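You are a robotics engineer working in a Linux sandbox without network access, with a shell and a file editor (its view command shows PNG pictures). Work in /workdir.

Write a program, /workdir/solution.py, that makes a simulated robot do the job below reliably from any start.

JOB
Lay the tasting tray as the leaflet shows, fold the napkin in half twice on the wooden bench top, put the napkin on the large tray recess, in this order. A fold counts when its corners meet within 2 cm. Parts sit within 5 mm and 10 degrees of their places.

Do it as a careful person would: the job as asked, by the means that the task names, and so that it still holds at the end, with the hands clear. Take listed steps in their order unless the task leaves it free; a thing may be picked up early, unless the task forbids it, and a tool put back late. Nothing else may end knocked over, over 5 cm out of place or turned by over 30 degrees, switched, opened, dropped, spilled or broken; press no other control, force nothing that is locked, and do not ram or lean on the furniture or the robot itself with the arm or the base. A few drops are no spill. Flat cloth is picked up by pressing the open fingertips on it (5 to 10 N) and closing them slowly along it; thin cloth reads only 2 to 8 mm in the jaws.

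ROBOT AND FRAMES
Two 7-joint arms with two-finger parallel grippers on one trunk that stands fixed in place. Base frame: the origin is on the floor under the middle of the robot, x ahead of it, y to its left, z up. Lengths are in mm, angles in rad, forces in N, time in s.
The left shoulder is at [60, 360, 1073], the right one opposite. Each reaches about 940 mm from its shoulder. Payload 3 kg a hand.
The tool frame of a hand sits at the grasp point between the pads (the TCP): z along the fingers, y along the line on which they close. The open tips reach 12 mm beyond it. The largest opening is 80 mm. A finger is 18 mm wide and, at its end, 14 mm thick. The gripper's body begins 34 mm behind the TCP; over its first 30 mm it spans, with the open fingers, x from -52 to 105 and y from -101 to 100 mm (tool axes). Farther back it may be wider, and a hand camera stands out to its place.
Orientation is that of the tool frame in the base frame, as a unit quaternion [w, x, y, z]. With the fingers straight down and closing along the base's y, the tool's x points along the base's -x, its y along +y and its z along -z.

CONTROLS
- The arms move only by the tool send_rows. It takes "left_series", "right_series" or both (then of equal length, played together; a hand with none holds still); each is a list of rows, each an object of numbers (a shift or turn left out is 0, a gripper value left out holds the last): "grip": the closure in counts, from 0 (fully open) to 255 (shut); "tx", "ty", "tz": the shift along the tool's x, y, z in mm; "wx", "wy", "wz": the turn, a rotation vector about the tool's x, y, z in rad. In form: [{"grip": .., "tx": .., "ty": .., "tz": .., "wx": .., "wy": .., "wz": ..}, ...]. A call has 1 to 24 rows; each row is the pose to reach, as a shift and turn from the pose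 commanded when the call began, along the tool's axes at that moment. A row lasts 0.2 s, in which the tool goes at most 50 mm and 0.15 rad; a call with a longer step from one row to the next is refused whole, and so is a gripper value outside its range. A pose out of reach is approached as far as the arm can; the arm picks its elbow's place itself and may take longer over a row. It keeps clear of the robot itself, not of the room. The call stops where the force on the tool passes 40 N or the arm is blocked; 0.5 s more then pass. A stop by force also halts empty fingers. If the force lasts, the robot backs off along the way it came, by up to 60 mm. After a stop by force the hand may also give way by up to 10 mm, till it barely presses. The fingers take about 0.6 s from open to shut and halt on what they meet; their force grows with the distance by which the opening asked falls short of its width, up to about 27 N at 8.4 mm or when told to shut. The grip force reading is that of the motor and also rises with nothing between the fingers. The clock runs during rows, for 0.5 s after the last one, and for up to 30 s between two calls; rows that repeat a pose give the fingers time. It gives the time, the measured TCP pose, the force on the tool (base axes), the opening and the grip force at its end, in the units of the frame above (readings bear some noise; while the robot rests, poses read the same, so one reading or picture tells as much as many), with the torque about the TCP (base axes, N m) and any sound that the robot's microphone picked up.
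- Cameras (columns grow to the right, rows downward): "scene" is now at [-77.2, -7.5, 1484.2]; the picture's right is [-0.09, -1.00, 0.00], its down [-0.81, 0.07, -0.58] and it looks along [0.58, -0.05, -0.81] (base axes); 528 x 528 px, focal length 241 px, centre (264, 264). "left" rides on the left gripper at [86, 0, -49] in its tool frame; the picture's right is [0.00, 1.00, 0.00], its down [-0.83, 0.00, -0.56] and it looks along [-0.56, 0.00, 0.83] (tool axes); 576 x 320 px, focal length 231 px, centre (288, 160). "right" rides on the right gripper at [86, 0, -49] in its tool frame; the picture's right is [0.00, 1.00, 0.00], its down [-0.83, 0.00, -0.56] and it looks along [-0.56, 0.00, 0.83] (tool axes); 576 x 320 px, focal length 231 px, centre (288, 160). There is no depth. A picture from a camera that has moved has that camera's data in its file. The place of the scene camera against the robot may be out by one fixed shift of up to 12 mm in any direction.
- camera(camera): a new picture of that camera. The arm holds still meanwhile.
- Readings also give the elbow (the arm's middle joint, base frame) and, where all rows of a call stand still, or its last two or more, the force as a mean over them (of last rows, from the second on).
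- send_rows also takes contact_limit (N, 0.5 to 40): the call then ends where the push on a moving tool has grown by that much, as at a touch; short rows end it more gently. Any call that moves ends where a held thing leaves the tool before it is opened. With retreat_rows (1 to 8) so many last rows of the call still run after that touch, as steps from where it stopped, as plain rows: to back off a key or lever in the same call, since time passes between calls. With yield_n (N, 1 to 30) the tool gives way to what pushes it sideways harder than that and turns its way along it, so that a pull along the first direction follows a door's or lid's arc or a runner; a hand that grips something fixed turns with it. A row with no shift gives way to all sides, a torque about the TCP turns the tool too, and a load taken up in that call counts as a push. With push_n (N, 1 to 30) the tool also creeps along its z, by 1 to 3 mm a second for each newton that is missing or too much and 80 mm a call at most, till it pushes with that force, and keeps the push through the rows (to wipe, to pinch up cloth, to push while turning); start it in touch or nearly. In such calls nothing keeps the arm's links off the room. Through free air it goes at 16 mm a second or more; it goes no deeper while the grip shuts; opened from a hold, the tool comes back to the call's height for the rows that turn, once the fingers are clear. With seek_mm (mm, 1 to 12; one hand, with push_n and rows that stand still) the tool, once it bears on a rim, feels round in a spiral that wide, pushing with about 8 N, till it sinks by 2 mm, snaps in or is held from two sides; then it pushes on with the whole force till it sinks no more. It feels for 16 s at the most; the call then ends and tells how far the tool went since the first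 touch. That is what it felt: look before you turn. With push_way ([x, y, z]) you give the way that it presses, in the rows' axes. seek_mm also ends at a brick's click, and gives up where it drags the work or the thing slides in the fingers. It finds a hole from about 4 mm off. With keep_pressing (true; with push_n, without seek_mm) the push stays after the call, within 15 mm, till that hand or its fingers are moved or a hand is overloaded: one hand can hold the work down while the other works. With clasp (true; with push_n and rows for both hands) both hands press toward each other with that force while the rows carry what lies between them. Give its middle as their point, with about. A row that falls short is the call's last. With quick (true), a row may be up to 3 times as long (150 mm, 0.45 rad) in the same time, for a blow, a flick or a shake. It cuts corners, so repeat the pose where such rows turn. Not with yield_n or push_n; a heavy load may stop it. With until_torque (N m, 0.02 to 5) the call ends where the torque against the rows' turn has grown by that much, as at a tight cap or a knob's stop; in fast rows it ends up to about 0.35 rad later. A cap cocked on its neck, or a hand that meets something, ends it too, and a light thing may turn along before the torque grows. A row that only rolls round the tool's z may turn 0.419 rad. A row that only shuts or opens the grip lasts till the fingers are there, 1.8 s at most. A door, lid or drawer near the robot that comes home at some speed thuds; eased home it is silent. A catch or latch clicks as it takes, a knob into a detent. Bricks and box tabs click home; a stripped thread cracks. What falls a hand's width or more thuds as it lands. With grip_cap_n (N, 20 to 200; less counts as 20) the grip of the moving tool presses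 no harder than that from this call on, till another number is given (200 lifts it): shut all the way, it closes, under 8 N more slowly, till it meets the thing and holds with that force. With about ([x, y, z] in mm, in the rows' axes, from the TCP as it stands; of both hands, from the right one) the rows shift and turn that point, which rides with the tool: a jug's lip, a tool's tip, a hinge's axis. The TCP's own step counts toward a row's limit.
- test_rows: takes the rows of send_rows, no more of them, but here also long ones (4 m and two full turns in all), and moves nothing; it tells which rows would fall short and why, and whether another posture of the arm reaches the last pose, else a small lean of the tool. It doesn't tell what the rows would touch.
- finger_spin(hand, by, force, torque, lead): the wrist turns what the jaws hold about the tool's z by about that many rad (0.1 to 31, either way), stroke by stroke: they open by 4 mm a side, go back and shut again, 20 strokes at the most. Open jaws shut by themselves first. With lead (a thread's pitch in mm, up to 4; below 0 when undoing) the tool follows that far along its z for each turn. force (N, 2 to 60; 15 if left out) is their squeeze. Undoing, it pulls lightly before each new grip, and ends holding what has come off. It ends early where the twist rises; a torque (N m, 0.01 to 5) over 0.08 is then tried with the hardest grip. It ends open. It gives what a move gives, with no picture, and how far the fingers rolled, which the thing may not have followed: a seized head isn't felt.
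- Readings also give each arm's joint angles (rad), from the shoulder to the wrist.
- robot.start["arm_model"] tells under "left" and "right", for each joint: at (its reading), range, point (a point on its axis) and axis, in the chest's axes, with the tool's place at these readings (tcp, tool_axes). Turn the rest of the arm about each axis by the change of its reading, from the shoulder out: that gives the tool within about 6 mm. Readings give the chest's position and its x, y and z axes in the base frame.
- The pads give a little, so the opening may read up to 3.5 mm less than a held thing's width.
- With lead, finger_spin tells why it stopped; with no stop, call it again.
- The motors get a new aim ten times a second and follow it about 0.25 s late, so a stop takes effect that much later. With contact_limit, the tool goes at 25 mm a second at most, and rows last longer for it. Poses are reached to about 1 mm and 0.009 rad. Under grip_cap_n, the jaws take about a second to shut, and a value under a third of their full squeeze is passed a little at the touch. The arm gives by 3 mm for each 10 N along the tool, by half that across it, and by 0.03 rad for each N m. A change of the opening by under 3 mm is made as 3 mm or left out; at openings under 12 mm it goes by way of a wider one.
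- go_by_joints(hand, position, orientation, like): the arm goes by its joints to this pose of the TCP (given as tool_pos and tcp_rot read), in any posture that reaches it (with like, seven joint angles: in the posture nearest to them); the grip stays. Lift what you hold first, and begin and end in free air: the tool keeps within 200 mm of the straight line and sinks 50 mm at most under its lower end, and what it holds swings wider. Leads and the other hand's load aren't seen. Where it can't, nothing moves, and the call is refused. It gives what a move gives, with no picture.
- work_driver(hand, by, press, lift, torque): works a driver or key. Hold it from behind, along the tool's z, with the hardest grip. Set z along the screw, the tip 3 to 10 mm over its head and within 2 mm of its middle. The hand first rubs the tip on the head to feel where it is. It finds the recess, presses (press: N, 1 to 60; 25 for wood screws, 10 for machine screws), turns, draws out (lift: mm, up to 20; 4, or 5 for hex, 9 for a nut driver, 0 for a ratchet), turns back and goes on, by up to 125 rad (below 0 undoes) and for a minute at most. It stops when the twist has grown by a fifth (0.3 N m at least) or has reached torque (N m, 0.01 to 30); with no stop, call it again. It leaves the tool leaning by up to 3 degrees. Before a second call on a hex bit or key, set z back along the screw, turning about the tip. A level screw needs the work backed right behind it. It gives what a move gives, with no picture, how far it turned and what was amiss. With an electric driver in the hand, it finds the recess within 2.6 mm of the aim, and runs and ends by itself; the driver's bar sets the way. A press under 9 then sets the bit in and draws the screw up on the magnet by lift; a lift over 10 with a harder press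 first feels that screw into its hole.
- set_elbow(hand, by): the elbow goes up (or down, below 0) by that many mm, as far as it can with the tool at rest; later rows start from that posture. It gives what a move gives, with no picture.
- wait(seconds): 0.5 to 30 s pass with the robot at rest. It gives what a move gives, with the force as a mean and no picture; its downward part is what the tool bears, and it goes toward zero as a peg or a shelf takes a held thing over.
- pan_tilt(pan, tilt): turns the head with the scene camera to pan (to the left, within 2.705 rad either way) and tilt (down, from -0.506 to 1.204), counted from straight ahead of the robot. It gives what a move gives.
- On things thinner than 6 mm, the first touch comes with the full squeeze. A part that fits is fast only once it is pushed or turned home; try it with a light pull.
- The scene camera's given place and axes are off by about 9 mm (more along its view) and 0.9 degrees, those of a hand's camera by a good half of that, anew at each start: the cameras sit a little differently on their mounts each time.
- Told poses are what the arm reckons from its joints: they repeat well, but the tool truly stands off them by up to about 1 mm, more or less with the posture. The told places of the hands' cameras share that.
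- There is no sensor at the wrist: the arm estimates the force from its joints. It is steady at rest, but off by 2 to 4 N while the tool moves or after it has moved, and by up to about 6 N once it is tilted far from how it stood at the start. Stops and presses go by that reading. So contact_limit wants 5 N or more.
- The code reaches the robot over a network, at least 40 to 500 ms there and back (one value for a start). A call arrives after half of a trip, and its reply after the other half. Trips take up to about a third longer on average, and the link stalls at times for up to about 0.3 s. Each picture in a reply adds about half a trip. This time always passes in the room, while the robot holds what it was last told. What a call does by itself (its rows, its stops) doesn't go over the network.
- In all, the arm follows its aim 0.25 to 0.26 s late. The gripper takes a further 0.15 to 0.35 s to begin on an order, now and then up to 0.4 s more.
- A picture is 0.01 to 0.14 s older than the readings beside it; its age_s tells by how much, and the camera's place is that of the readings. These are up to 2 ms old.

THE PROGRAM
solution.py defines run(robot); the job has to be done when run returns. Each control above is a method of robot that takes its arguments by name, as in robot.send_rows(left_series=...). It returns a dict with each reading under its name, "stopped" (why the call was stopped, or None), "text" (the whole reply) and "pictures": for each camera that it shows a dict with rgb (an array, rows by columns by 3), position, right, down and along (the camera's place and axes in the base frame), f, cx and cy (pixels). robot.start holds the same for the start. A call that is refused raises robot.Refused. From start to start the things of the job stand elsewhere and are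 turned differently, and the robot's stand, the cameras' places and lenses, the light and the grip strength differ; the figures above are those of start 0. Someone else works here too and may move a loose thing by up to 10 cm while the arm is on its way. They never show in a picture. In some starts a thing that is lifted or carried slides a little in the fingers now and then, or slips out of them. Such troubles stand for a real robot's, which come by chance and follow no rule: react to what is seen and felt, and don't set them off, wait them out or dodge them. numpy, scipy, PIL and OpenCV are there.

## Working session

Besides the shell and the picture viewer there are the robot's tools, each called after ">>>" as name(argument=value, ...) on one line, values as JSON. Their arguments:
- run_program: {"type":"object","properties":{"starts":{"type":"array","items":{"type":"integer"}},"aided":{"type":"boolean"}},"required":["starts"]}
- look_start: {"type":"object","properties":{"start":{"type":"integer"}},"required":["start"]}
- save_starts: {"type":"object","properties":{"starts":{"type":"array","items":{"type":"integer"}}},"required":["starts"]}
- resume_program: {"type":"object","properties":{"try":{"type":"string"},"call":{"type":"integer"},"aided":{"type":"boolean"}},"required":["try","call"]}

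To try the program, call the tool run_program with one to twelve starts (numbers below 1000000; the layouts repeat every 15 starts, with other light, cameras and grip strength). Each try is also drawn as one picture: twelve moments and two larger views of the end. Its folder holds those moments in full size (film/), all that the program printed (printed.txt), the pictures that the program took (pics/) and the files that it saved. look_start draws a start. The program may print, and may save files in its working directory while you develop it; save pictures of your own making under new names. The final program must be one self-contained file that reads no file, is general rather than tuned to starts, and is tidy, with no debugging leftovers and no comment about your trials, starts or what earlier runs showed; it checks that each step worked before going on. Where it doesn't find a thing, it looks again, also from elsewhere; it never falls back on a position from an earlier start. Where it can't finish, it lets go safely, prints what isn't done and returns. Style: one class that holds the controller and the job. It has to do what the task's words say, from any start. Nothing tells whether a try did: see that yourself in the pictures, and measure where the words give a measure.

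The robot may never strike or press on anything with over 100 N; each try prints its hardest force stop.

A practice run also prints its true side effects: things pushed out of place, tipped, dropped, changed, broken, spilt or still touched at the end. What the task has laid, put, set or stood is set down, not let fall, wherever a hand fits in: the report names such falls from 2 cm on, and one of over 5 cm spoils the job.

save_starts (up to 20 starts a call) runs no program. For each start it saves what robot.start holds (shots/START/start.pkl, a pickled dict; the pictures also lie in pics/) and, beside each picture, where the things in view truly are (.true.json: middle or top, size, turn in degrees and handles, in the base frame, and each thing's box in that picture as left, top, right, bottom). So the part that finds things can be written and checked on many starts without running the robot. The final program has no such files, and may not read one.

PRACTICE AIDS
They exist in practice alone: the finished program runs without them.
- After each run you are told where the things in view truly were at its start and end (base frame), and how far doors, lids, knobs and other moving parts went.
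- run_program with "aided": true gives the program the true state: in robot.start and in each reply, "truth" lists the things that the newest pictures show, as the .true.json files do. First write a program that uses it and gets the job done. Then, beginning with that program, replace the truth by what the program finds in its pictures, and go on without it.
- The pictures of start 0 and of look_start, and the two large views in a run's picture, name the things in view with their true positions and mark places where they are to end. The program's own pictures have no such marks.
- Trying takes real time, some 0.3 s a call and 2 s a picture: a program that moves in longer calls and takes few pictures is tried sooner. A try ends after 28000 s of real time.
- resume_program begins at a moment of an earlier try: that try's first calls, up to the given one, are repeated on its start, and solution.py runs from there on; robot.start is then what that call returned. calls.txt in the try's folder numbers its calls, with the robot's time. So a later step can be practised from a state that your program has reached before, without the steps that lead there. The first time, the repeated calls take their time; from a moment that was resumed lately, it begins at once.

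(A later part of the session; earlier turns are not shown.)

```bash
cd /workdir; ls; ls dev; wc -l dev/p[0-9]_*.py
```

```text
dev
pics
runs
shots
solution.py
start0
base0.py
build.py
cal.pkl
cv.py
data.py
dd.py
e_1.py
e_2.py
e_3.py
e_4.py
e_5.py
e_6.py
e_7.py
e_8.py
e_9.py
e_cloth.py
e_collect.py
e_f2.py
e_k2.py
e_lay.py
e_log.py
e_m.py
e_q.py
e_u.py
e_ul.py
e_v.py
ed.py
f2v.py
fake.py
hg.py
hh.py
hs.py
lg.sh
lv.py
mr.py
mv.py
nl.sh
ns.py
old2_p6.txt
old2_p7.txt
old3_p6.txt
old3_p7.txt
old4_p6.txt
old4_p7.txt
old5_p6.txt
old5_p7.txt
old_p6.txt
old_p7.txt
p0_head.py
p1_motion.py
p2_vision.py
p3_tray.py
p4_parts.py
p5_lay.py
p6_cloth.py
p7_fold.py
pv.py
rb.py
rs.py
rv.py
seq.py
show.py
sv.py
t_brink.py
t_card.py
t_choc.py
t_col.py
t_h.py
t_heap.py
t_hold.py
t_hold2.py
t_hold3.py
t_ik.py
t_lane.py
t_like.py
t_pad.py
t_parts.py
t_r.py
t_route.py
t_shape.py
t_track.py
t_tray.py
t_tray2.py
tl.py
tv.py
z.py
zz.py
    40 dev/p0_head.py
   218 dev/p1_motion.py
    98 dev/p2_vision.py
   114 dev/p3_tray.py
   286 dev/p4_parts.py
   592 dev/p5_lay.py
   289 dev/p6_cloth.py
   344 dev/p7_fold.py
  1981 total
```

```bash
cd /workdir/dev; cat p6_cloth.py
```

```text
    # ------------------------------------------------------------------ seeing the napkin

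    def napkin_outline(self, view, height=2.0):
        """The napkin's outline on the bench, counter-clockwise at every millimetre, and which of its points
        are truly its rim rather than the picture's; or None."""
        low = np.array([480.0, self.tray[1] - 100])
        pixels = self.project(view, self.grid(low, low + [560, 900], 1.0, self.bench + height))
        seen = self.sample(view.clear, pixels) > 0.99
        cloth = (self.sample(self.likeness(view, "napkin"), pixels) > 0.5) & seen
        cloth = cv2.morphologyEx(cloth.astype(np.uint8), cv2.MORPH_OPEN, np.ones((3, 3), np.uint8))
        cloth = cv2.morphologyEx(cloth, cv2.MORPH_CLOSE, np.ones((5, 5), np.uint8))
        contours = cv2.findContours(cloth, cv2.RETR_EXTERNAL, cv2.CHAIN_APPROX_NONE)[0]
        contour = max(contours, key=cv2.contourArea, default=None)
        if contour is None or cv2.contourArea(contour) < 1500:
            return None
        cells = ndimage.gaussian_filter1d(contour[:, 0, ::-1].astype(float), 1.5, axis=0, mode="wrap")
        run = np.r_[0, np.cumsum(np.linalg.norm(np.diff(cells, axis=0), axis=1))]
        cells = np.stack([np.interp(np.arange(run[-1]), run, column) for column in cells.T], -1)
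        inner = ndimage.binary_erosion(seen, iterations=4)
        return Record(points=low + cells, sure=inner[tuple(np.round(cells).astype(int).T)],
                      area=cv2.contourArea(contour))

    def corner_at(self, outline, index, legs=(10, 45)):
        """The corner at an outline's point: its tip, the way into the cloth, its opening angle, and whether
        it is clean, that is square, sharp and in full view."""
        point = outline.points[index]
        sides = [np.take(outline.points, index + side * np.arange(*legs), 0, mode="wrap") for side in (-1, 1)]
        ways = self.unit([side[len(side) // 2:].mean(0) - side[:len(side) // 2].mean(0) for side in sides])
        opening = (self.heading(ways[0]) - self.heading(ways[1])) % 360
        inward = self.level(self.heading(ways[1]) + opening / 2)
        tip, blunt = point, np.inf
        if 40 < opening < 140:
            meeting = sides[0].mean(0) + ways[0] * np.linalg.solve(ways.T, sides[1].mean(0) - sides[0].mean(0))[0]
            blunt = np.linalg.norm(outline.points - meeting, axis=1).min()
            tip = meeting if blunt < 8 else point
        sure = bool(np.take(outline.sure, index + np.arange(-25, 26), mode="wrap").all())
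        return Record(tip=tip, inward=inward, opening=opening, index=index, sure=sure, blunt=blunt,
                      clean=sure and blunt < 8 and 64 < opening < 116)

    def farthest_corner(self, outline, way):
        return self.corner_at(outline, int(np.argmax(outline.points @ np.asarray(way, float)[:2])))

    def corners(self, outline):
        """All corners that stand out from an outline."""
        ahead, behind = (np.roll(outline.points, shift, 0) - outline.points for shift in (-22, 22))
        sharpness = np.where(ahead[:, 0] * behind[:, 1] > ahead[:, 1] * behind[:, 0],
                             np.linalg.norm(ahead + behind, axis=1), 0)
        peaks = (sharpness == ndimage.maximum_filter1d(sharpness, 35, mode="wrap")) & (sharpness > 16)
        return [self.corner_at(outline, int(index)) for index in np.flatnonzero(peaks)]

    def crookedness(self, outline, first, last):
        """How far a stretch of an outline strays from the straight line between its ends."""
        points = np.take(outline.points, np.arange(min(first, last), max(first, last) + 1), 0, mode="wrap")
        return float(np.abs((points - points[0]) @ self.level(self.heading(points[-1] - points[0]) + 90)).max())

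    def rectangle(self, outline):
        """The rectangle round an outline: its middle, its short and long side, the heading of the long one,
        and the share of it that is cloth."""
        middle, sides, angle = cv2.minAreaRect(outline.points.astype(np.float32))
        return Record(middle=np.array(middle), short=min(sides), long=max(sides), fill=outline.area / np.prod(sides),
                      yaw=angle + 90 * (sides[1] > sides[0]))

    def hanging_shape(self):
        """Points that the lower part of the napkin fills as it hangs from the left hand. The right hand looks at it
        from three sides, from so low that nothing on the bench is behind it."""
        top = self.pose("left")[0]
        axes = [np.arange(*span, 3.0) for span in (top[0] + [-135, 135], top[1] + [-135, 135], (self.bench + 125, top[2] - 110))]
        cells = np.stack(np.meshgrid(*axes, indexing="ij"), -1)
        votes = np.zeros(cells.shape[:3], int)
        self.set_gap("right", 80)
        for yaw in (112, 52, 82):
            view = self.look_at("right", self.over_bench(top, 220), 280, yaw, 70, (0, -8))
            if view is not None:
                pixels = self.project(view, cells)
                cloth = self.sample(cv2.dilate(self.likeness(view, "napkin"), np.ones((3, 3))), pixels) > 0.4
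                votes += np.where(cloth, 1, -3) * (self.sample(view.clear, pixels) > 0.99)
        labels, count = ndimage.label(votes >= 2, np.ones((3, 3, 3)))
        sizes = np.bincount(labels.ravel())[1:]
        if not count or sizes.max() < 300:
            raise self.Trouble("the napkin is not seen to hang from the fingers")
        return cells[labels == 1 + np.argmax(sizes)]

    # ------------------------------------------------------------------ handling cloth

    BODY_HEIGHT = 19.0
    PINCH_DEPTH = 18.0
    PINCH_GAP = 44.0
    ONE_LAYER = 2.7

    def level(self, yaw):
        return self.turn("z", yaw)[:2, 0]

    def over_bench(self, point, height):
        return np.r_[point[:2], self.bench + height]

    def reaching(self, hand, place, yaw, pitch=0.0):
        """A pose with the fingers down, leaning away from the shoulder as far as it takes to get there,
        and raised if the hand would then touch the bench or its body the tray."""
        place = np.array(place, float)
        outward = (place - self.forward(hand, self.joints(hand))[2][1]) * [1, 1, 0]
        for angle in (0, 8, -8, 16, 24, 32, 42, 50):
            rot = self.turn(np.cross(outward, self.UP), angle) @ self.facing(yaw, pitch)
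            if self.posture(hand, place + 6 * self.unit(outward), rot) is not None:
                break
        depth = max(self.hand_depth(rot, 0.0) + 3, self.hand_depth(rot, 0.0, slice(2)) + self.BODY_HEIGHT)
        return np.r_[place[:2], max(place[2], self.bench + depth)], rot

    def pinching_pose(self, hand, point, yaws, gap, floor=0.0):
        """A pose within reach that has both fingertips on the bench around a point, or None. It is the most upright
        one that closes most nearly the way of the first yaw."""
        for pitch, yaw in sorted(itertools.product((0, 7, -7, 14, -14, -22, -30, -35), yaws),
                                 key=lambda pair: abs(pair[0]) + abs(self.wrap(pair[1] - yaws[0], 180))):
            rot = self.facing(yaw, pitch)
            place = self.over_bench(point, floor + self.hand_depth(rot, gap, slice(2, None))) - rot[:, 2] * [8, 8, 0]
            if all(self.posture(hand, place + shift, rot) is not None for shift in ([3, 0, -6], [0, 0, 60])):
                return place, rot
        return None

    def has_cloth(self, hand):
        return 0.6 < self.gap(hand) < 16 and self.state[hand + "_grasp_force"] > 3

    def touch_down(self, poses):
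        """Lowers hands to poses that have their fingertips on the bench, till they feel it."""
        if not self.follow({hand: [(place + 18 * self.UP, rot)] for hand, (place, rot) in poses.items()}, step=12):
            raise self.Trouble("a hand was stopped on its way to the napkin")
        self.follow({hand: [(place - 6 * self.UP, rot)] for hand, (place, rot) in poses.items()}, step=1.6, contact_limit=6)

    def bear_on(self, gap, floor=0.0, **aims):
        """Sets open fingertips on the cloth. A hand's aim is a point and the yaws that it may take."""
        poses = {hand: self.pinching_pose(hand, *aim, gap, floor) for hand, aim in aims.items()}
        if None in poses.values():
            raise self.Trouble("the napkin is out of reach")
        for hand, (place, rot) in poses.items():
            self.set_gap(hand, gap)
            if not self.travel(hand, place + 50 * self.UP, rot):
                raise self.Trouble("a hand was stopped on its way to the napkin")
        self.touch_down(poses)

    def rise(self, *hands):
        self.follow({hand: [(self.pose(hand)[0] + 50 * self.UP, self.pose(hand)[1])] for hand in hands}, step=12)

    def pinch(self, gap=PINCH_GAP, **aims):
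        """Presses open fingertips on the cloth, closes them slowly and tells whether they all hold it."""
        self.bear_on(gap, **aims)
        rows = [{}] * 2 + [{"grip": self.counts(g)} for g in np.linspace(gap, 0, int(gap / 6) + 1)]
        self.call("send_rows", **{hand + "_series": rows for hand in aims}, push_n=7)
        missed = [hand for hand in aims if not self.has_cloth(hand)]
        if missed:
            self.release(*missed)
        return not missed

    def unpinch(self, gap=PINCH_GAP, floor=0.0, **shifts):
        """Opens the fingers slowly while they press on the bench, which smooths out the ridge that they held.
        Meanwhile each hand moves by its shift."""
        poses = {hand: self.pose(hand) for hand in shifts}
        self.touch_down({hand: (self.over_bench(place, floor + self.hand_depth(rot, 2.0, slice(2, None))), rot)
                         for hand, (place, rot) in poses.items()})
        series = {}
        for hand, shift in shifts.items():
            local = self.pose(hand)[1].T @ np.r_[shift, 0]
            series[hand + "_series"] = [{}] * 3 + [
                dict(zip(("tx", "ty", "tz"), (local * share).tolist()), grip=self.counts(8 + share * (gap - 8)))
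                for share in np.minimum(np.arange(10) / 7, 1)]
        self.call("send_rows", **series, push_n=6)
        self.rise(*shifts)

    def shove(self, hand, point, yaw, goal, turn, floor=0.0):
        """Slides the napkin as a whole under two fingertips, so that a point of it gets to a goal, and turns it."""
        self.bear_on(80, floor, **{hand: (point, (yaw,))})
        (place, rot), middle = self.pose(hand), np.r_[point, 0]
        path = [(middle + share * np.r_[goal - point, 0] + spin @ (place - middle), spin @ rot)
                for share in np.linspace(0, 1, 2 + int(abs(turn) / 30))[1:] for spin in [self.turn("z", share * turn)]]
        done = self.follow({hand: path}, step=8, swing=0.05, push_n=5)
        self.rise(hand)
        if not done:
            raise self.Trouble("the hand that slid the napkin was stopped")

    def aim_at(self, corner, turns, deeper=0.0):
        """The aim for a pinch whose ridge runs from a point of the outline into the cloth."""
        return corner.tip + (self.PINCH_DEPTH + deeper) * corner.inward, self.heading(corner.inward) + np.array(turns)

    def release(self, *hands, gap=30.0):
        self.call("send_rows", **{hand + "_series": [{"grip": self.counts(max(g, self.gap(hand)))}
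                                                     for g in np.linspace(10, gap, 4)] for hand in hands})
        self.rise(*hands)

    def yaw_of(self, hand):
        """The hand's yaw, counted on through the range that its wrist turns through."""
        (place, rot), angles = self.pose(hand), self.joints(hand)
        rough = self.heading(place - self.forward(hand, angles)[2][1]) + np.degrees(angles[6]) * self.WRIST_SENSE[hand]
        return rough + self.wrap(self.heading(rot[:, 1]) - 90 - rough)

    def catch_tip(self):
        """The right hand takes the lowest tip of the napkin that hangs from the left one."""
        for bite in (12, 18, 25):
            shape = self.hanging_shape()
            above = shape[:, 2].min() - self.bench - 215
            if above > 35:
                self.line("left", self.pose("left")[0] - above * self.UP, step=12)
                self.call("wait", seconds=1.0)
                shape = self.hanging_shape()
            lowest = shape[shape[:, 2] < shape[:, 2].min() + 4]
            lowest = lowest[np.argmin(np.linalg.norm(lowest - lowest.mean(0), axis=1))]
            near = shape[(np.abs(shape[:, 2] - lowest[2] - bite) < 7) & (np.linalg.norm(shape - lowest, axis=1) < bite + 22)]
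            point = np.r_[near[:, :2].mean(0), lowest[2] + bite]
            above = shape[(shape[:, 2] > point[2]) & (shape[:, 2] < point[2] + 70)][::3]
            poses = [(point + 3 * rot[:, 2], rot) for rot in (self.facing(yaw, 100) for yaw in (70, 85, 55, 100, 40))]
            poses.sort(key=lambda pose: -min(self.clearance(*pose, 80, above), 8) // 4)
            place, rot = next((pose for pose in poses if self.posture("right", *pose) is not None), poses[0])
            dip = min(35, place[2] - self.bench - self.hand_depth(rot) - 8) * self.UP
            way = [(place - 130 * rot[:, 2] * [1, 1, 0] - dip, rot), (place - 15 * rot[:, 2] * [1, 1, 0] - dip, rot)]
            if self.follow({"right": way}, step=25) and self.line("right", place, rot, step=8):
                self.set_gap("right", 0, rows=6)
                if self.has_cloth("right"):
                    return
                self.set_gap("right", 80)
            self.follow({"right": way[::-1]}, step=25)
        raise self.Trouble("the hanging tip of the napkin was not caught")

    def span(self):
        return float(np.linalg.norm(self.pose("left")[0] - self.pose("right")[0]))

    def stretch(self, most):
        """Takes the left hand away from the right one till the napkin is taut, eases it, and returns the span."""
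        (left, rot), right = self.pose("left"), self.pose("right")[0]
        way = self.unit(left - right)
        self.line("left", right + most * way, rot, step=4, contact_limit=6)
        self.line("left", self.pose("left")[0] - 10 * way, rot, step=10)
        return self.span()

    def lead(self, step=18.0, **paths):
        """Takes hands that hold cloth through stations (point, height, yaw and, if wanted, pitch),
        and sees that they still hold it."""
        done = self.follow({hand: [self.reaching(hand, self.over_bench(point, height), *turns)
                                   for point, height, *turns in path] for hand, path in paths.items()}, step=step)
        if not all(self.has_cloth(hand) for hand in paths):
            raise self.Trouble("the napkin slipped out of the fingers")
        if not done:
            raise self.Trouble("a hand that held the napkin was stopped")

    def lead_pair(self, stations, heading, span, stances=((45, 0), (45, 0)), step=18.0):
        """Takes both hands abreast through stations (middle, height). On the way to the first one they swing round
        to this heading and span, and each to its stance: how far it is turned inward, and its pitch."""
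        (left, left_rot), (right, right_rot) = (self.pose(hand) for hand in self.HANDS)
        last = np.r_[(left + right)[:2] / 2, np.linalg.norm((left - right)[:2]), left[2] - self.bench, right[2] - self.bench,
                     self.wrap(self.heading(left - right) - 90), self.yaw_of("left"), self.yaw_of("right"),
                     [self.heading(-rot[2, ::-2]) for rot in (left_rot, right_rot)]]
        (left_splay, left_pitch), (right_splay, right_pitch) = stances
        paths = {hand: [] for hand in self.HANDS}
        for middle, height in stations:
            goal = np.r_[middle, span, height, height, heading, heading - left_splay, heading + right_splay,
                         left_pitch, right_pitch]
            for values in np.linspace(last, goal, 2 + int(np.abs(goal - last)[5:].max() / 20))[1:]:
                for index, hand in enumerate(self.HANDS):
                    point = values[:2] + (0.5 - index) * values[2] * self.level(values[5] + 90)
                    paths[hand].append((point, *values[[3 + index, 6 + index, 8 + index]]))
            last = goal
        self.lead(step, **paths)

    def lift_clear(self, *hands, height=60.0):
        """Takes hands that have pinched cloth straight up from the bench."""
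        places = {hand: self.pose(hand)[0] for hand in hands}
        self.follow({hand: [(self.over_bench(place, max(height, place[2] - self.bench)), self.pose(hand)[1])]
                     for hand, place in places.items()}, step=12)

    def see_corner(self, near):
        """A close look at the corner that points towards the robot."""
        self.set_gap("left", 80)
        for _ in range(2):
            view = self.look_at("left", self.over_bench(near, 0), 230, 0, -15, (0, 10, 20, 30, 40))
            outline = view and self.napkin_outline(view)
            if not outline:
                break
            corner = self.farthest_corner(outline, [-1, 0])
            if corner.sure:
                return corner
            near = corner.tip
        raise self.Trouble("the napkin's corner is not where it was laid")

    def take_corner(self, near):
        """The left hand pinches the corner that is expected at a place, and only that one."""
        for deeper in (0, 4):
            corner = self.see_corner(near)
            near = corner.tip
            if self.pinch(left=self.aim_at(corner, (0, -25), deeper)):
                if self.gap("left") > self.ONE_LAYER:
                    raise self.Trouble("the pinch at a corner caught more than one layer")
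                return
        raise self.Trouble("the pinch at a corner caught nothing")
```

```bash
cd /workdir/dev; cat p7_fold.py
```

```text
    # ------------------------------------------------------------------ spreading the napkin

    SIDE = 304.0
    # The napkin is drawn out aslant, as the right hand reaches only the near right of the free bench.
    LANE_YAW = -35.0

    def find_lane(self, view):
        """Chooses the stretch of bare bench on which the napkin is drawn out and folded."""
        cell = 2.0
        cells = self.grid(self.tray[:2] + [-400, 60], self.tray[:2] + [220, 860], cell, self.bench + 2)
        pixels = self.project(view, cells)
        seen = self.sample(view.clear, pixels) > 0.99
        rosy, cool, light = np.moveaxis(self.sample(self.tones(view), pixels), -1, 0)
        napkin = ndimage.binary_opening(self.sample(self.likeness(view, "napkin"), pixels) > 0.3, iterations=3)
        napkin = ndimage.binary_dilation(ndimage.binary_fill_holes(napkin), iterations=14)
        rough = np.abs(light - ndimage.median_filter(light, 15)) > 0.2
        taken = ((np.abs(rosy) > 0.07) | (np.abs(cool) > 0.13) | rough) & seen & ~napkin
        taken = self.ring_mean(taken.astype(np.float32), 0, 4) > 0.15
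        taken |= (np.abs(self.to_tray(cells)[..., :2]) < self.TRAY_HALF).all(-1) | (np.cumsum(seen, 0) == 0)
        crowding = np.clip(1 - ndimage.distance_transform_edt(~taken) * cell / 25, 0, 1).astype(np.float32)
        patch = self.grid((-250, -250), (251, 251), cell, 0.0) @ self.turn("z", self.LANE_YAW)
        needed = (patch[..., 0] > 0.15 * patch[..., 1] - 55) & (patch[..., 0] < 156) & (np.abs(patch[..., 1]) < self.SIDE / 2)
        cost = cv2.filter2D(crowding, -1, needed.astype(np.float32), borderType=cv2.BORDER_REPLICATE)
        far_right = cells[..., :2] + self.turn("z", self.LANE_YAW)[:2, :2] @ [self.SIDE / 2, -self.SIDE / 2]
        stretch = np.linalg.norm(far_right - self.forward("right", self.joints("right"))[2][1, :2], axis=-1)
        cost += 0.5 * cells[..., 0] + 0.3 * cells[..., 1] + 8 * np.maximum(stretch - 790, 0)
        row, column = np.unravel_index(np.argmin(cost), cost.shape)
        self.lane = Record(origin=cells[row, column, :2], yaw=self.LANE_YAW)

    def find_brink(self):
        """Measures the bench's front edge, and chooses the place on it in front of the free bench."""
        middle = self.from_tray((-170, 400, 0))[:2]
        for _ in range(3):
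            view = self.look_at("left", self.over_bench(middle, 0), 320, 0, -28, (0, 10))
            points = [] if view is None else self.brink_points(view, middle)
            if len(points) >= 3:
                slope = np.median([(a[0] - b[0]) / (a[1] - b[1]) for a, b in itertools.combinations(points, 2)])
                y = self.from_tray((0, self.TRAY_HALF[1], 0))[1] + 132
                self.brink = Record(origin=np.array([np.median([x + slope * (y - there) for x, there in points]), y]),
                                    yaw=-np.degrees(np.arctan(slope)))
                return
            middle = middle - [60, 0]
        raise self.Trouble("the bench's front edge is not in sight")

    def brink_points(self, view, middle):
        """Points of the bench's front edge: where the wood ends, on strips that run towards the robot."""
        cells = self.grid(middle + [-200, -140], middle + [100, 140], 1.0, self.bench)
        pixels = self.project(view, cells)
        bands = np.median(self.sample(self.tones(view), pixels).reshape(len(cells), -1, 40, 3), 2)
        seen = self.sample(view.clear, pixels).reshape(len(cells), -1, 40).min(2) > 0.99
        wood = (np.abs(bands[..., 0]) < 0.07) & (np.abs(bands[..., 1]) < 0.13) & seen
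        steps = np.linalg.norm(ndimage.gaussian_filter1d(bands * [3, 3, 1], 1.5, axis=0, order=1), axis=-1)
        rows = np.flatnonzero(ndimage.binary_opening(wood.mean(1) > 0.4, iterations=8))
        if len(rows) == 0 or rows[0] < 12:
            return []
        best = rows[0] - 12 + np.argmax(steps[rows[0] - 12:rows[0] + 13], 0)
        return [cells[row, 40 * band + 20, :2] for band, row in enumerate(best)
                if seen[row - 6, band] and wood[row + 6, band] and not wood[row - 6, band]]

    def spot(self, lane, along, across=0.0):
        """A point of a lane: along the way that the napkin is drawn out, and to the left of it."""
        return lane.origin + along * self.level(lane.yaw) + across * self.level(lane.yaw + 90)

    def along(self, lane, stations, span, across=0.0, step=14.0, **options):
        """Takes both hands through stations (along, height) of a lane, a span apart."""
        self.lead_pair([(self.spot(lane, along, across), height) for along, height in stations], lane.yaw, span,
                       step=step, **options)

    def survey_napkin(self):
        """The napkin's whole outline, seen from above with both hands out of the way."""
        self.take_turn("left")
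        self.set_gap("left", 80)
        if self.brink is None:
            self.find_brink()
        places = [self.from_tray((x, y, 0)) for x, y in ((-55, 430), (-120, 500), (-20, 260), (-150, 250))]
        outline = None
        while places:
            view = self.look_at("left", self.over_bench(places.pop(0), 0), 380, 0, -15, (0, 10, 20))
            if view is None:
                continue
            if self.lane is None:
                self.find_lane(view)
            last, outline = outline, self.napkin_outline(view) or outline
            if outline and (outline.sure.mean() > 0.97 or last):
                break
            if outline:
                places.insert(0, outline.points.mean(0) + [30, 0])
        if outline is None:
            raise self.Trouble("the napkin is not in sight")
        return outline

    def rim_hold(self, outline):
        """A place within the left hand's reach on the rim, a hand's width from one of the corners:
        best on a straight edge beside a square corner."""
        holds = []
        for corner, side in itertools.product(self.corners(outline), (-1, 1)):
            flaws = (self.crookedness(outline, corner.index + 8 * side, corner.index + 105 * side)
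                     + abs(corner.opening - 90) / 6 + min(corner.blunt, 12) / 2 + 20 * (not corner.sure))
            holds.append((flaws, self.corner_at(outline, (corner.index + 80 * side) % len(outline.points), (2, 20))))
        for _, hold in sorted(holds, key=lambda entry: entry[0]):
            if self.pinching_pose("left", *self.aim_at(hold, (0, 180)), self.PINCH_GAP):
                return hold
        return self.farthest_corner(outline, [-1, 0])

    def take_two_corners(self, outline):
        """Gets two neighbouring corners into the hands. Hung from its rim, the napkin has a corner lowest; hung
        from the rim and that corner, it has a neighbour of it lowest, which is drawn onto the bench and pinched."""
        if not self.pinch(left=self.aim_at(self.rim_hold(outline), (0, 180))):
            raise self.Trouble("the pinch at the napkin's rim caught nothing")
        yaw = float(np.clip(self.yaw_of("left"), -170, 70))
        self.lift_clear("left")
        self.lead(25, left=[((outline.points.mean(0) + self.spot(self.lane, 70)) / 2, 360, yaw),
                            (self.spot(self.brink, 90, -30), 570, yaw)])
        self.call("wait", seconds=1.5)
        self.catch_tip()
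        length, stances = self.span(), ((-yaw, 0), (90, 30))
        self.along(self.brink, [(70, 340)], length - 60, 10, step=20, stances=((-yaw, 0), (80, 75)))
        self.along(self.brink, [(60, 340)], length - 40, 10, stances=stances)
        span = self.stretch(length + 50)
        if span < 315:
            raise self.Trouble("the napkin is not held by its rim")
        self.call("wait", seconds=1.0)
        self.along(self.brink, [(-55, 330), (-55, 130), (60, 110)], span, 20, step=18, stances=stances)
        self.lead_pair([(self.spot(self.brink, 265, 10), 110)], -8, span - 5, stances, step=14)
        self.lead(left=[(self.spot(self.brink, 290, min(span / 2 - 30, 130)), 40, yaw)])
        self.release("left")
        self.take_corner(self.spot(self.brink, 95, 20))

    def put_napkin_down(self):
        """Gives up a hold on the napkin. Hung from one corner and drawn over the bench's front edge,
        it comes to lie in a heap from which the opposite corner stands out flat."""
        holders = [hand for hand in self.HANDS[::-1] if self.has_cloth(hand)]
        holder = min(holders, key=lambda hand: self.gap(hand) > self.ONE_LAYER, default=None)
        self.release(*(hand for hand in self.HANDS if hand != holder))
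        if holder:
            self.take_turn(holder)
            here, yaw = self.pose(holder)[0], float(np.clip(self.yaw_of(holder), -90, 90))
            stations = [(here, max(here[2] - self.bench, 300))] + [
                (self.spot(self.brink, along, across), height)
                for along, across, height in ((20, 60, 460), (-35, 100, 460), (-35, 100, 300), (240, -45, 235), (225, -30, 50))]
            self.follow({holder: [self.reaching(holder, self.over_bench(point, height), yaw) for point, height in stations]},
                        step=20)
            self.release(holder)

    # ------------------------------------------------------------------ folding the napkin

    def near_corners(self, outlines, yaw):
        """The left and the right corner of the edge that is nearest to one who faces this way."""
        if not all(outlines):
            raise self.Trouble("the napkin is not in sight")
        return [self.farthest_corner(outline, -self.level(yaw - 45 * side)) for outline, side in zip(outlines, (1, -1))]

    def trailing_corners(self, span):
        """Swings the held edge back over the half that lies on the lane, and looks at the two corners of that half."""
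        for stations in ([(145, 140), (105, 128), (65, 98)], [(35, 75)]):
            self.along(self.lane, stations, span)
            corners = self.near_corners([self.napkin_outline(self.shoot(hand)) for hand in self.HANDS], self.LANE_YAW)
            if all(corner.sure for corner in corners):
                break
        return corners

    def draw_out(self):
        """Lets the napkin hang from both hands and lays its lower half on the lane.
        Returns that half's corners and the span at which the held edge is just taut."""
        self.lift_clear(*self.HANDS)
        self.along(self.lane, [(20, 240), (-60, 330)], 222, step=18)
        span = self.stretch(self.SIDE)
        self.along(self.lane, [(-60, 330)], span)
        self.call("wait", seconds=1.0)
        far = 175.0
        self.along(self.lane, [(-45, 300), (65, 240), (far, 160)], span)
        corners = self.trailing_corners(span)
        short = (self.lane.origin - corners[1].tip) @ self.level(self.LANE_YAW)
        if short > 12:
            self.along(self.lane, [(105, 128), (145, 140), (min(far + short, 212), 160)], span)
            corners = self.trailing_corners(span)
        return corners, span

    def lay_corners(self, tips, span):
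        """Lays the two held corners down flat with their tips at these points. The pinches have gathered the edge
        between them, so the hands move apart as they open."""
        yaws = self.heading(tips[0] - tips[1]) - 90 + np.array([-45, 45])
        ends = [tip + self.PINCH_DEPTH * self.level(yaw) for tip, yaw in zip(tips, yaws)]
        spread = self.unit(ends[0] - ends[1]) * max(np.linalg.norm(ends[0] - ends[1]) - span, 0) / 2
        back = 18 * self.level(yaws.mean())
        self.lead(8, **{hand: [(start + back, 62, yaw), (start, 32, yaw)]
                        for hand, start, yaw in zip(self.HANDS, (ends[0] - spread, ends[1] + spread), yaws)})
        self.unpinch(left=spread, right=-spread)

    def first_fold(self, outline):
        """Opens the napkin, lays one half on the lane and the corners of the other half on its corners."""
        self.take_two_corners(outline)
        for _ in range(3):
            corners, span = self.draw_out()
            width = np.linalg.norm(corners[0].tip - corners[1].tip)
            if all(corner.clean for corner in corners) and abs(width - self.SIDE) < 14:
                return self.lay_corners([corner.tip for corner in corners], span)
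            if width < 200 or span < 215:
                break
        raise self.Trouble("the napkin does not lie flat on the bench")

    OVERHANG = 27.0
    FLIPPED_WRIST = (0.8, 0.5, -0.2, 2.5, -2.5, 1.1, 1.5)
    SWEEP = ((0, 28, 55), (26, 55, 30), (70, 73, 0), (167, 58, -15), (215, 40, -10))

    def strip_at_brink(self):
        """The strip as it hangs over the bench's front edge: a lane from the edge along its middle, and its length on it."""
        view = self.look_at("left", self.over_bench(self.spot(self.brink, 130, 45), 0), 330, 0, -15)
        outline = view and self.napkin_outline(view)
        if not outline:
            raise self.Trouble("the napkin is not in sight")
        inside = outline.points[(outline.points - self.brink.origin) @ self.level(self.brink.yaw) > 8]
        shape = self.rectangle(Record(points=inside, area=outline.area))
        yaw = self.wrap(shape.yaw, 180)
        reach = (shape.middle - self.brink.origin) @ self.level(self.brink.yaw) / np.cos(np.radians(yaw - self.brink.yaw))
        strip = Record(origin=shape.middle - reach * self.level(yaw), yaw=yaw)
        return strip, self.far_end(outline, strip)

    def far_end(self, outline, strip):
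        """How far along its lane the middle of a strip ends."""
        along, across = ((outline.points[outline.sure] - strip.origin) @ self.turn("z", strip.yaw)[:2, :2]).T
        ends = along[(np.abs(across - 25) < 35) & (along > 200)]
        if len(ends) < 15:
            raise self.Trouble("the napkin's far end is not in sight")
        return float(np.median(ends))

    def slide_to_brink(self, outline):
        """Slides the strip till one end hangs a little over the bench's front edge."""
        shape = self.rectangle(outline)
        middle, yaw = shape.middle, self.wrap(shape.yaw - 20, 180) + 20
        for _ in range(3):
            self.shove("left", middle - 50 * self.level(yaw), yaw - 90,
                       self.spot(self.brink, self.SIDE / 2 - self.OVERHANG - 50, 45), self.brink.yaw - yaw)
            strip, length = self.strip_at_brink()
            if abs(self.SIDE - length - self.OVERHANG) < 6 and abs(strip.yaw - self.brink.yaw) < 5:
                return strip, length
            middle, yaw = self.spot(strip, length - self.SIDE / 2), strip.yaw
        raise self.Trouble("the napkin could not be slid to the bench's edge")

    def second_fold(self, outline):
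        """Takes the overhanging end of the strip by its faces, so that both layers are held, and lays it on the other end."""
        strip, length = self.slide_to_brink(outline)

        # The wrist comes back from pointing ahead only if the fingers point a little outward of the arm.
        outward = np.clip(28 + self.heading(strip.origin - self.forward("left", self.joints("left"))[2][1, :2]), 0, 18)

        def station(along, height, roll):
            """The pose with the fingertips there, rolled less if it is out of reach."""
            tips = self.over_bench(self.spot(strip, along, 28), height)
            rots = [self.facing(strip.yaw - 90, 0, roll + extra) @ self.turn("y", outward) for extra in range(0, 31, 6)]
            poses = [(tips - self.TIP * rot[:, 2], rot) for rot in rots]
            return next((pose for pose in poses if roll > 20 or self.posture("left", *pose) is not None), poses[0])

        self.set_gap("left", 80)
        if not (self.jump("left", *station(-70, 110, 70), self.FLIPPED_WRIST) and self.line("left", *station(-55, -6, 75))
                and self.line("left", *station(5, -6, 75), step=5, contact_limit=8)):
            raise self.Trouble("the left hand was stopped on its way to the bench's edge")
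        # The lower finger rises close along the bench's front, so that it gets under all that hangs there.
        self.follow({"left": [(*station(-6 + gap / 7.5, -gap / 14, 75), gap) for gap in (64, 48, 32, 16, 8, 0, 0, 0)]})
        sweep = [station(*values) for values in self.SWEEP]
        if not (self.has_cloth("left") and self.follow({"left": sweep}, step=10) and self.has_cloth("left")):
            raise self.Trouble("the napkin's end did not stay in the fingers")
        outline = self.napkin_outline(self.shoot("left"))
        if not outline:
            raise self.Trouble("the napkin is not in sight")
        end = self.far_end(outline, strip) - (self.SIDE - length) + 2
        self.line("left", *station(end, 11, 0), step=6)
        self.set_gap("left", 70, rows=4)
        self.rise("left")

    # ------------------------------------------------------------------ putting the napkin on the tray

    def square_at(self, point, hand, yaw, height):
        """The folded napkin's rectangle, seen from close by."""
        view = self.look_at(hand, self.over_bench(point, height), 250, yaw, -10, (0, 10, 20, 30))
        outline = view and self.napkin_outline(view, height)
        if not outline:
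            raise self.Trouble("the napkin is not in sight")
        self.track_tray(view)
        return outline

    def carry_napkin(self, outline):
        """Turns the folded napkin so that its last crease faces the tray, and draws it by that crease into the recess."""
        square = self.rectangle(outline)
        start = self.spot(self.brink, 130, 25)
        self.shove("left", square.middle, -45, start, 90 - self.wrap(square.yaw, 90))
        outline = self.square_at(start, "left", 0, 4)
        square = self.rectangle(outline)
        yaw = self.wrap(square.yaw, 90) - 90
        local = (outline.points - square.middle) @ self.turn("z", yaw)[:2, :2]
        crease = local[np.abs(local[:, 1]) < 12, 0].max()
        self.take_turn("right")
        if not any(self.pinch(36, right=(square.middle + (crease - depth) * self.level(yaw), yaw - np.arange(0, 41, 10)))
                   for depth in (9, 14)):
            raise self.Trouble("the pinch at the folded napkin caught nothing")
        self.lift_clear("right", height=42)
        self.lead(8, right=[(self.from_tray((x, y, 0)), height, self.tray[3] + turn) for x, y, height, turn in (
            (15, 175, 42, -70), (3, 80, 40, -90), (0, 36, 36, -90))])
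        self.unpinch(36, self.TRAY_BASE, right=np.zeros(2))

    def centre_napkin(self):
        """Slides the napkin to the middle of the recess and squares it up there."""
        for _ in range(4):
            outline = self.square_at(self.seat_of_napkin(), "right", 0, self.TRAY_BASE + 4)
            square, goal = self.rectangle(outline), self.seat_of_napkin()
            askew = self.wrap(square.yaw - self.tray[3], 90)
            if not self.is_folded(outline, self.SIDE / 2):
                raise self.Trouble("the napkin has come unfolded")
            if np.linalg.norm(goal - square.middle) < 3 and abs(askew) < 5:
                return
            near = -30 * self.level(self.tray[3])
            self.shove("right", square.middle + self.turn("z", askew)[:2, :2] @ near, self.tray[3] + askew / 2, goal + near, -askew,
                       self.TRAY_BASE)
        raise self.Trouble("the napkin is not in the middle of the recess")

    def seat_of_napkin(self):
        return self.from_tray((*self.HOLLOWS["napkin"][:2], 0))[:2]

    def is_folded(self, outline, long):
        shape = self.rectangle(outline)
        return -14 < shape.long - long < 22 and -14 < shape.short - self.SIDE / 2 < 18 and shape.fill > 0.85

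    def do_napkin(self):
        folds = 0
        for _ in range(self.ROUNDS):
            try:
                outline = self.survey_napkin()
                if folds == 2 and self.is_folded(outline, self.SIDE / 2):
                    self.carry_napkin(outline)
                    self.centre_napkin()
                    return
                if folds == 1 and self.is_folded(outline, self.SIDE):
                    self.second_fold(outline)
                    folds = 2
                else:
                    folds = 0
                    self.first_fold(outline)
                    folds = 1
            except self.Trouble as trouble:
                self.note(trouble)
                self.put_napkin_down()
        raise self.Trouble("the napkin could not be folded")

    ROUNDS = 5
```

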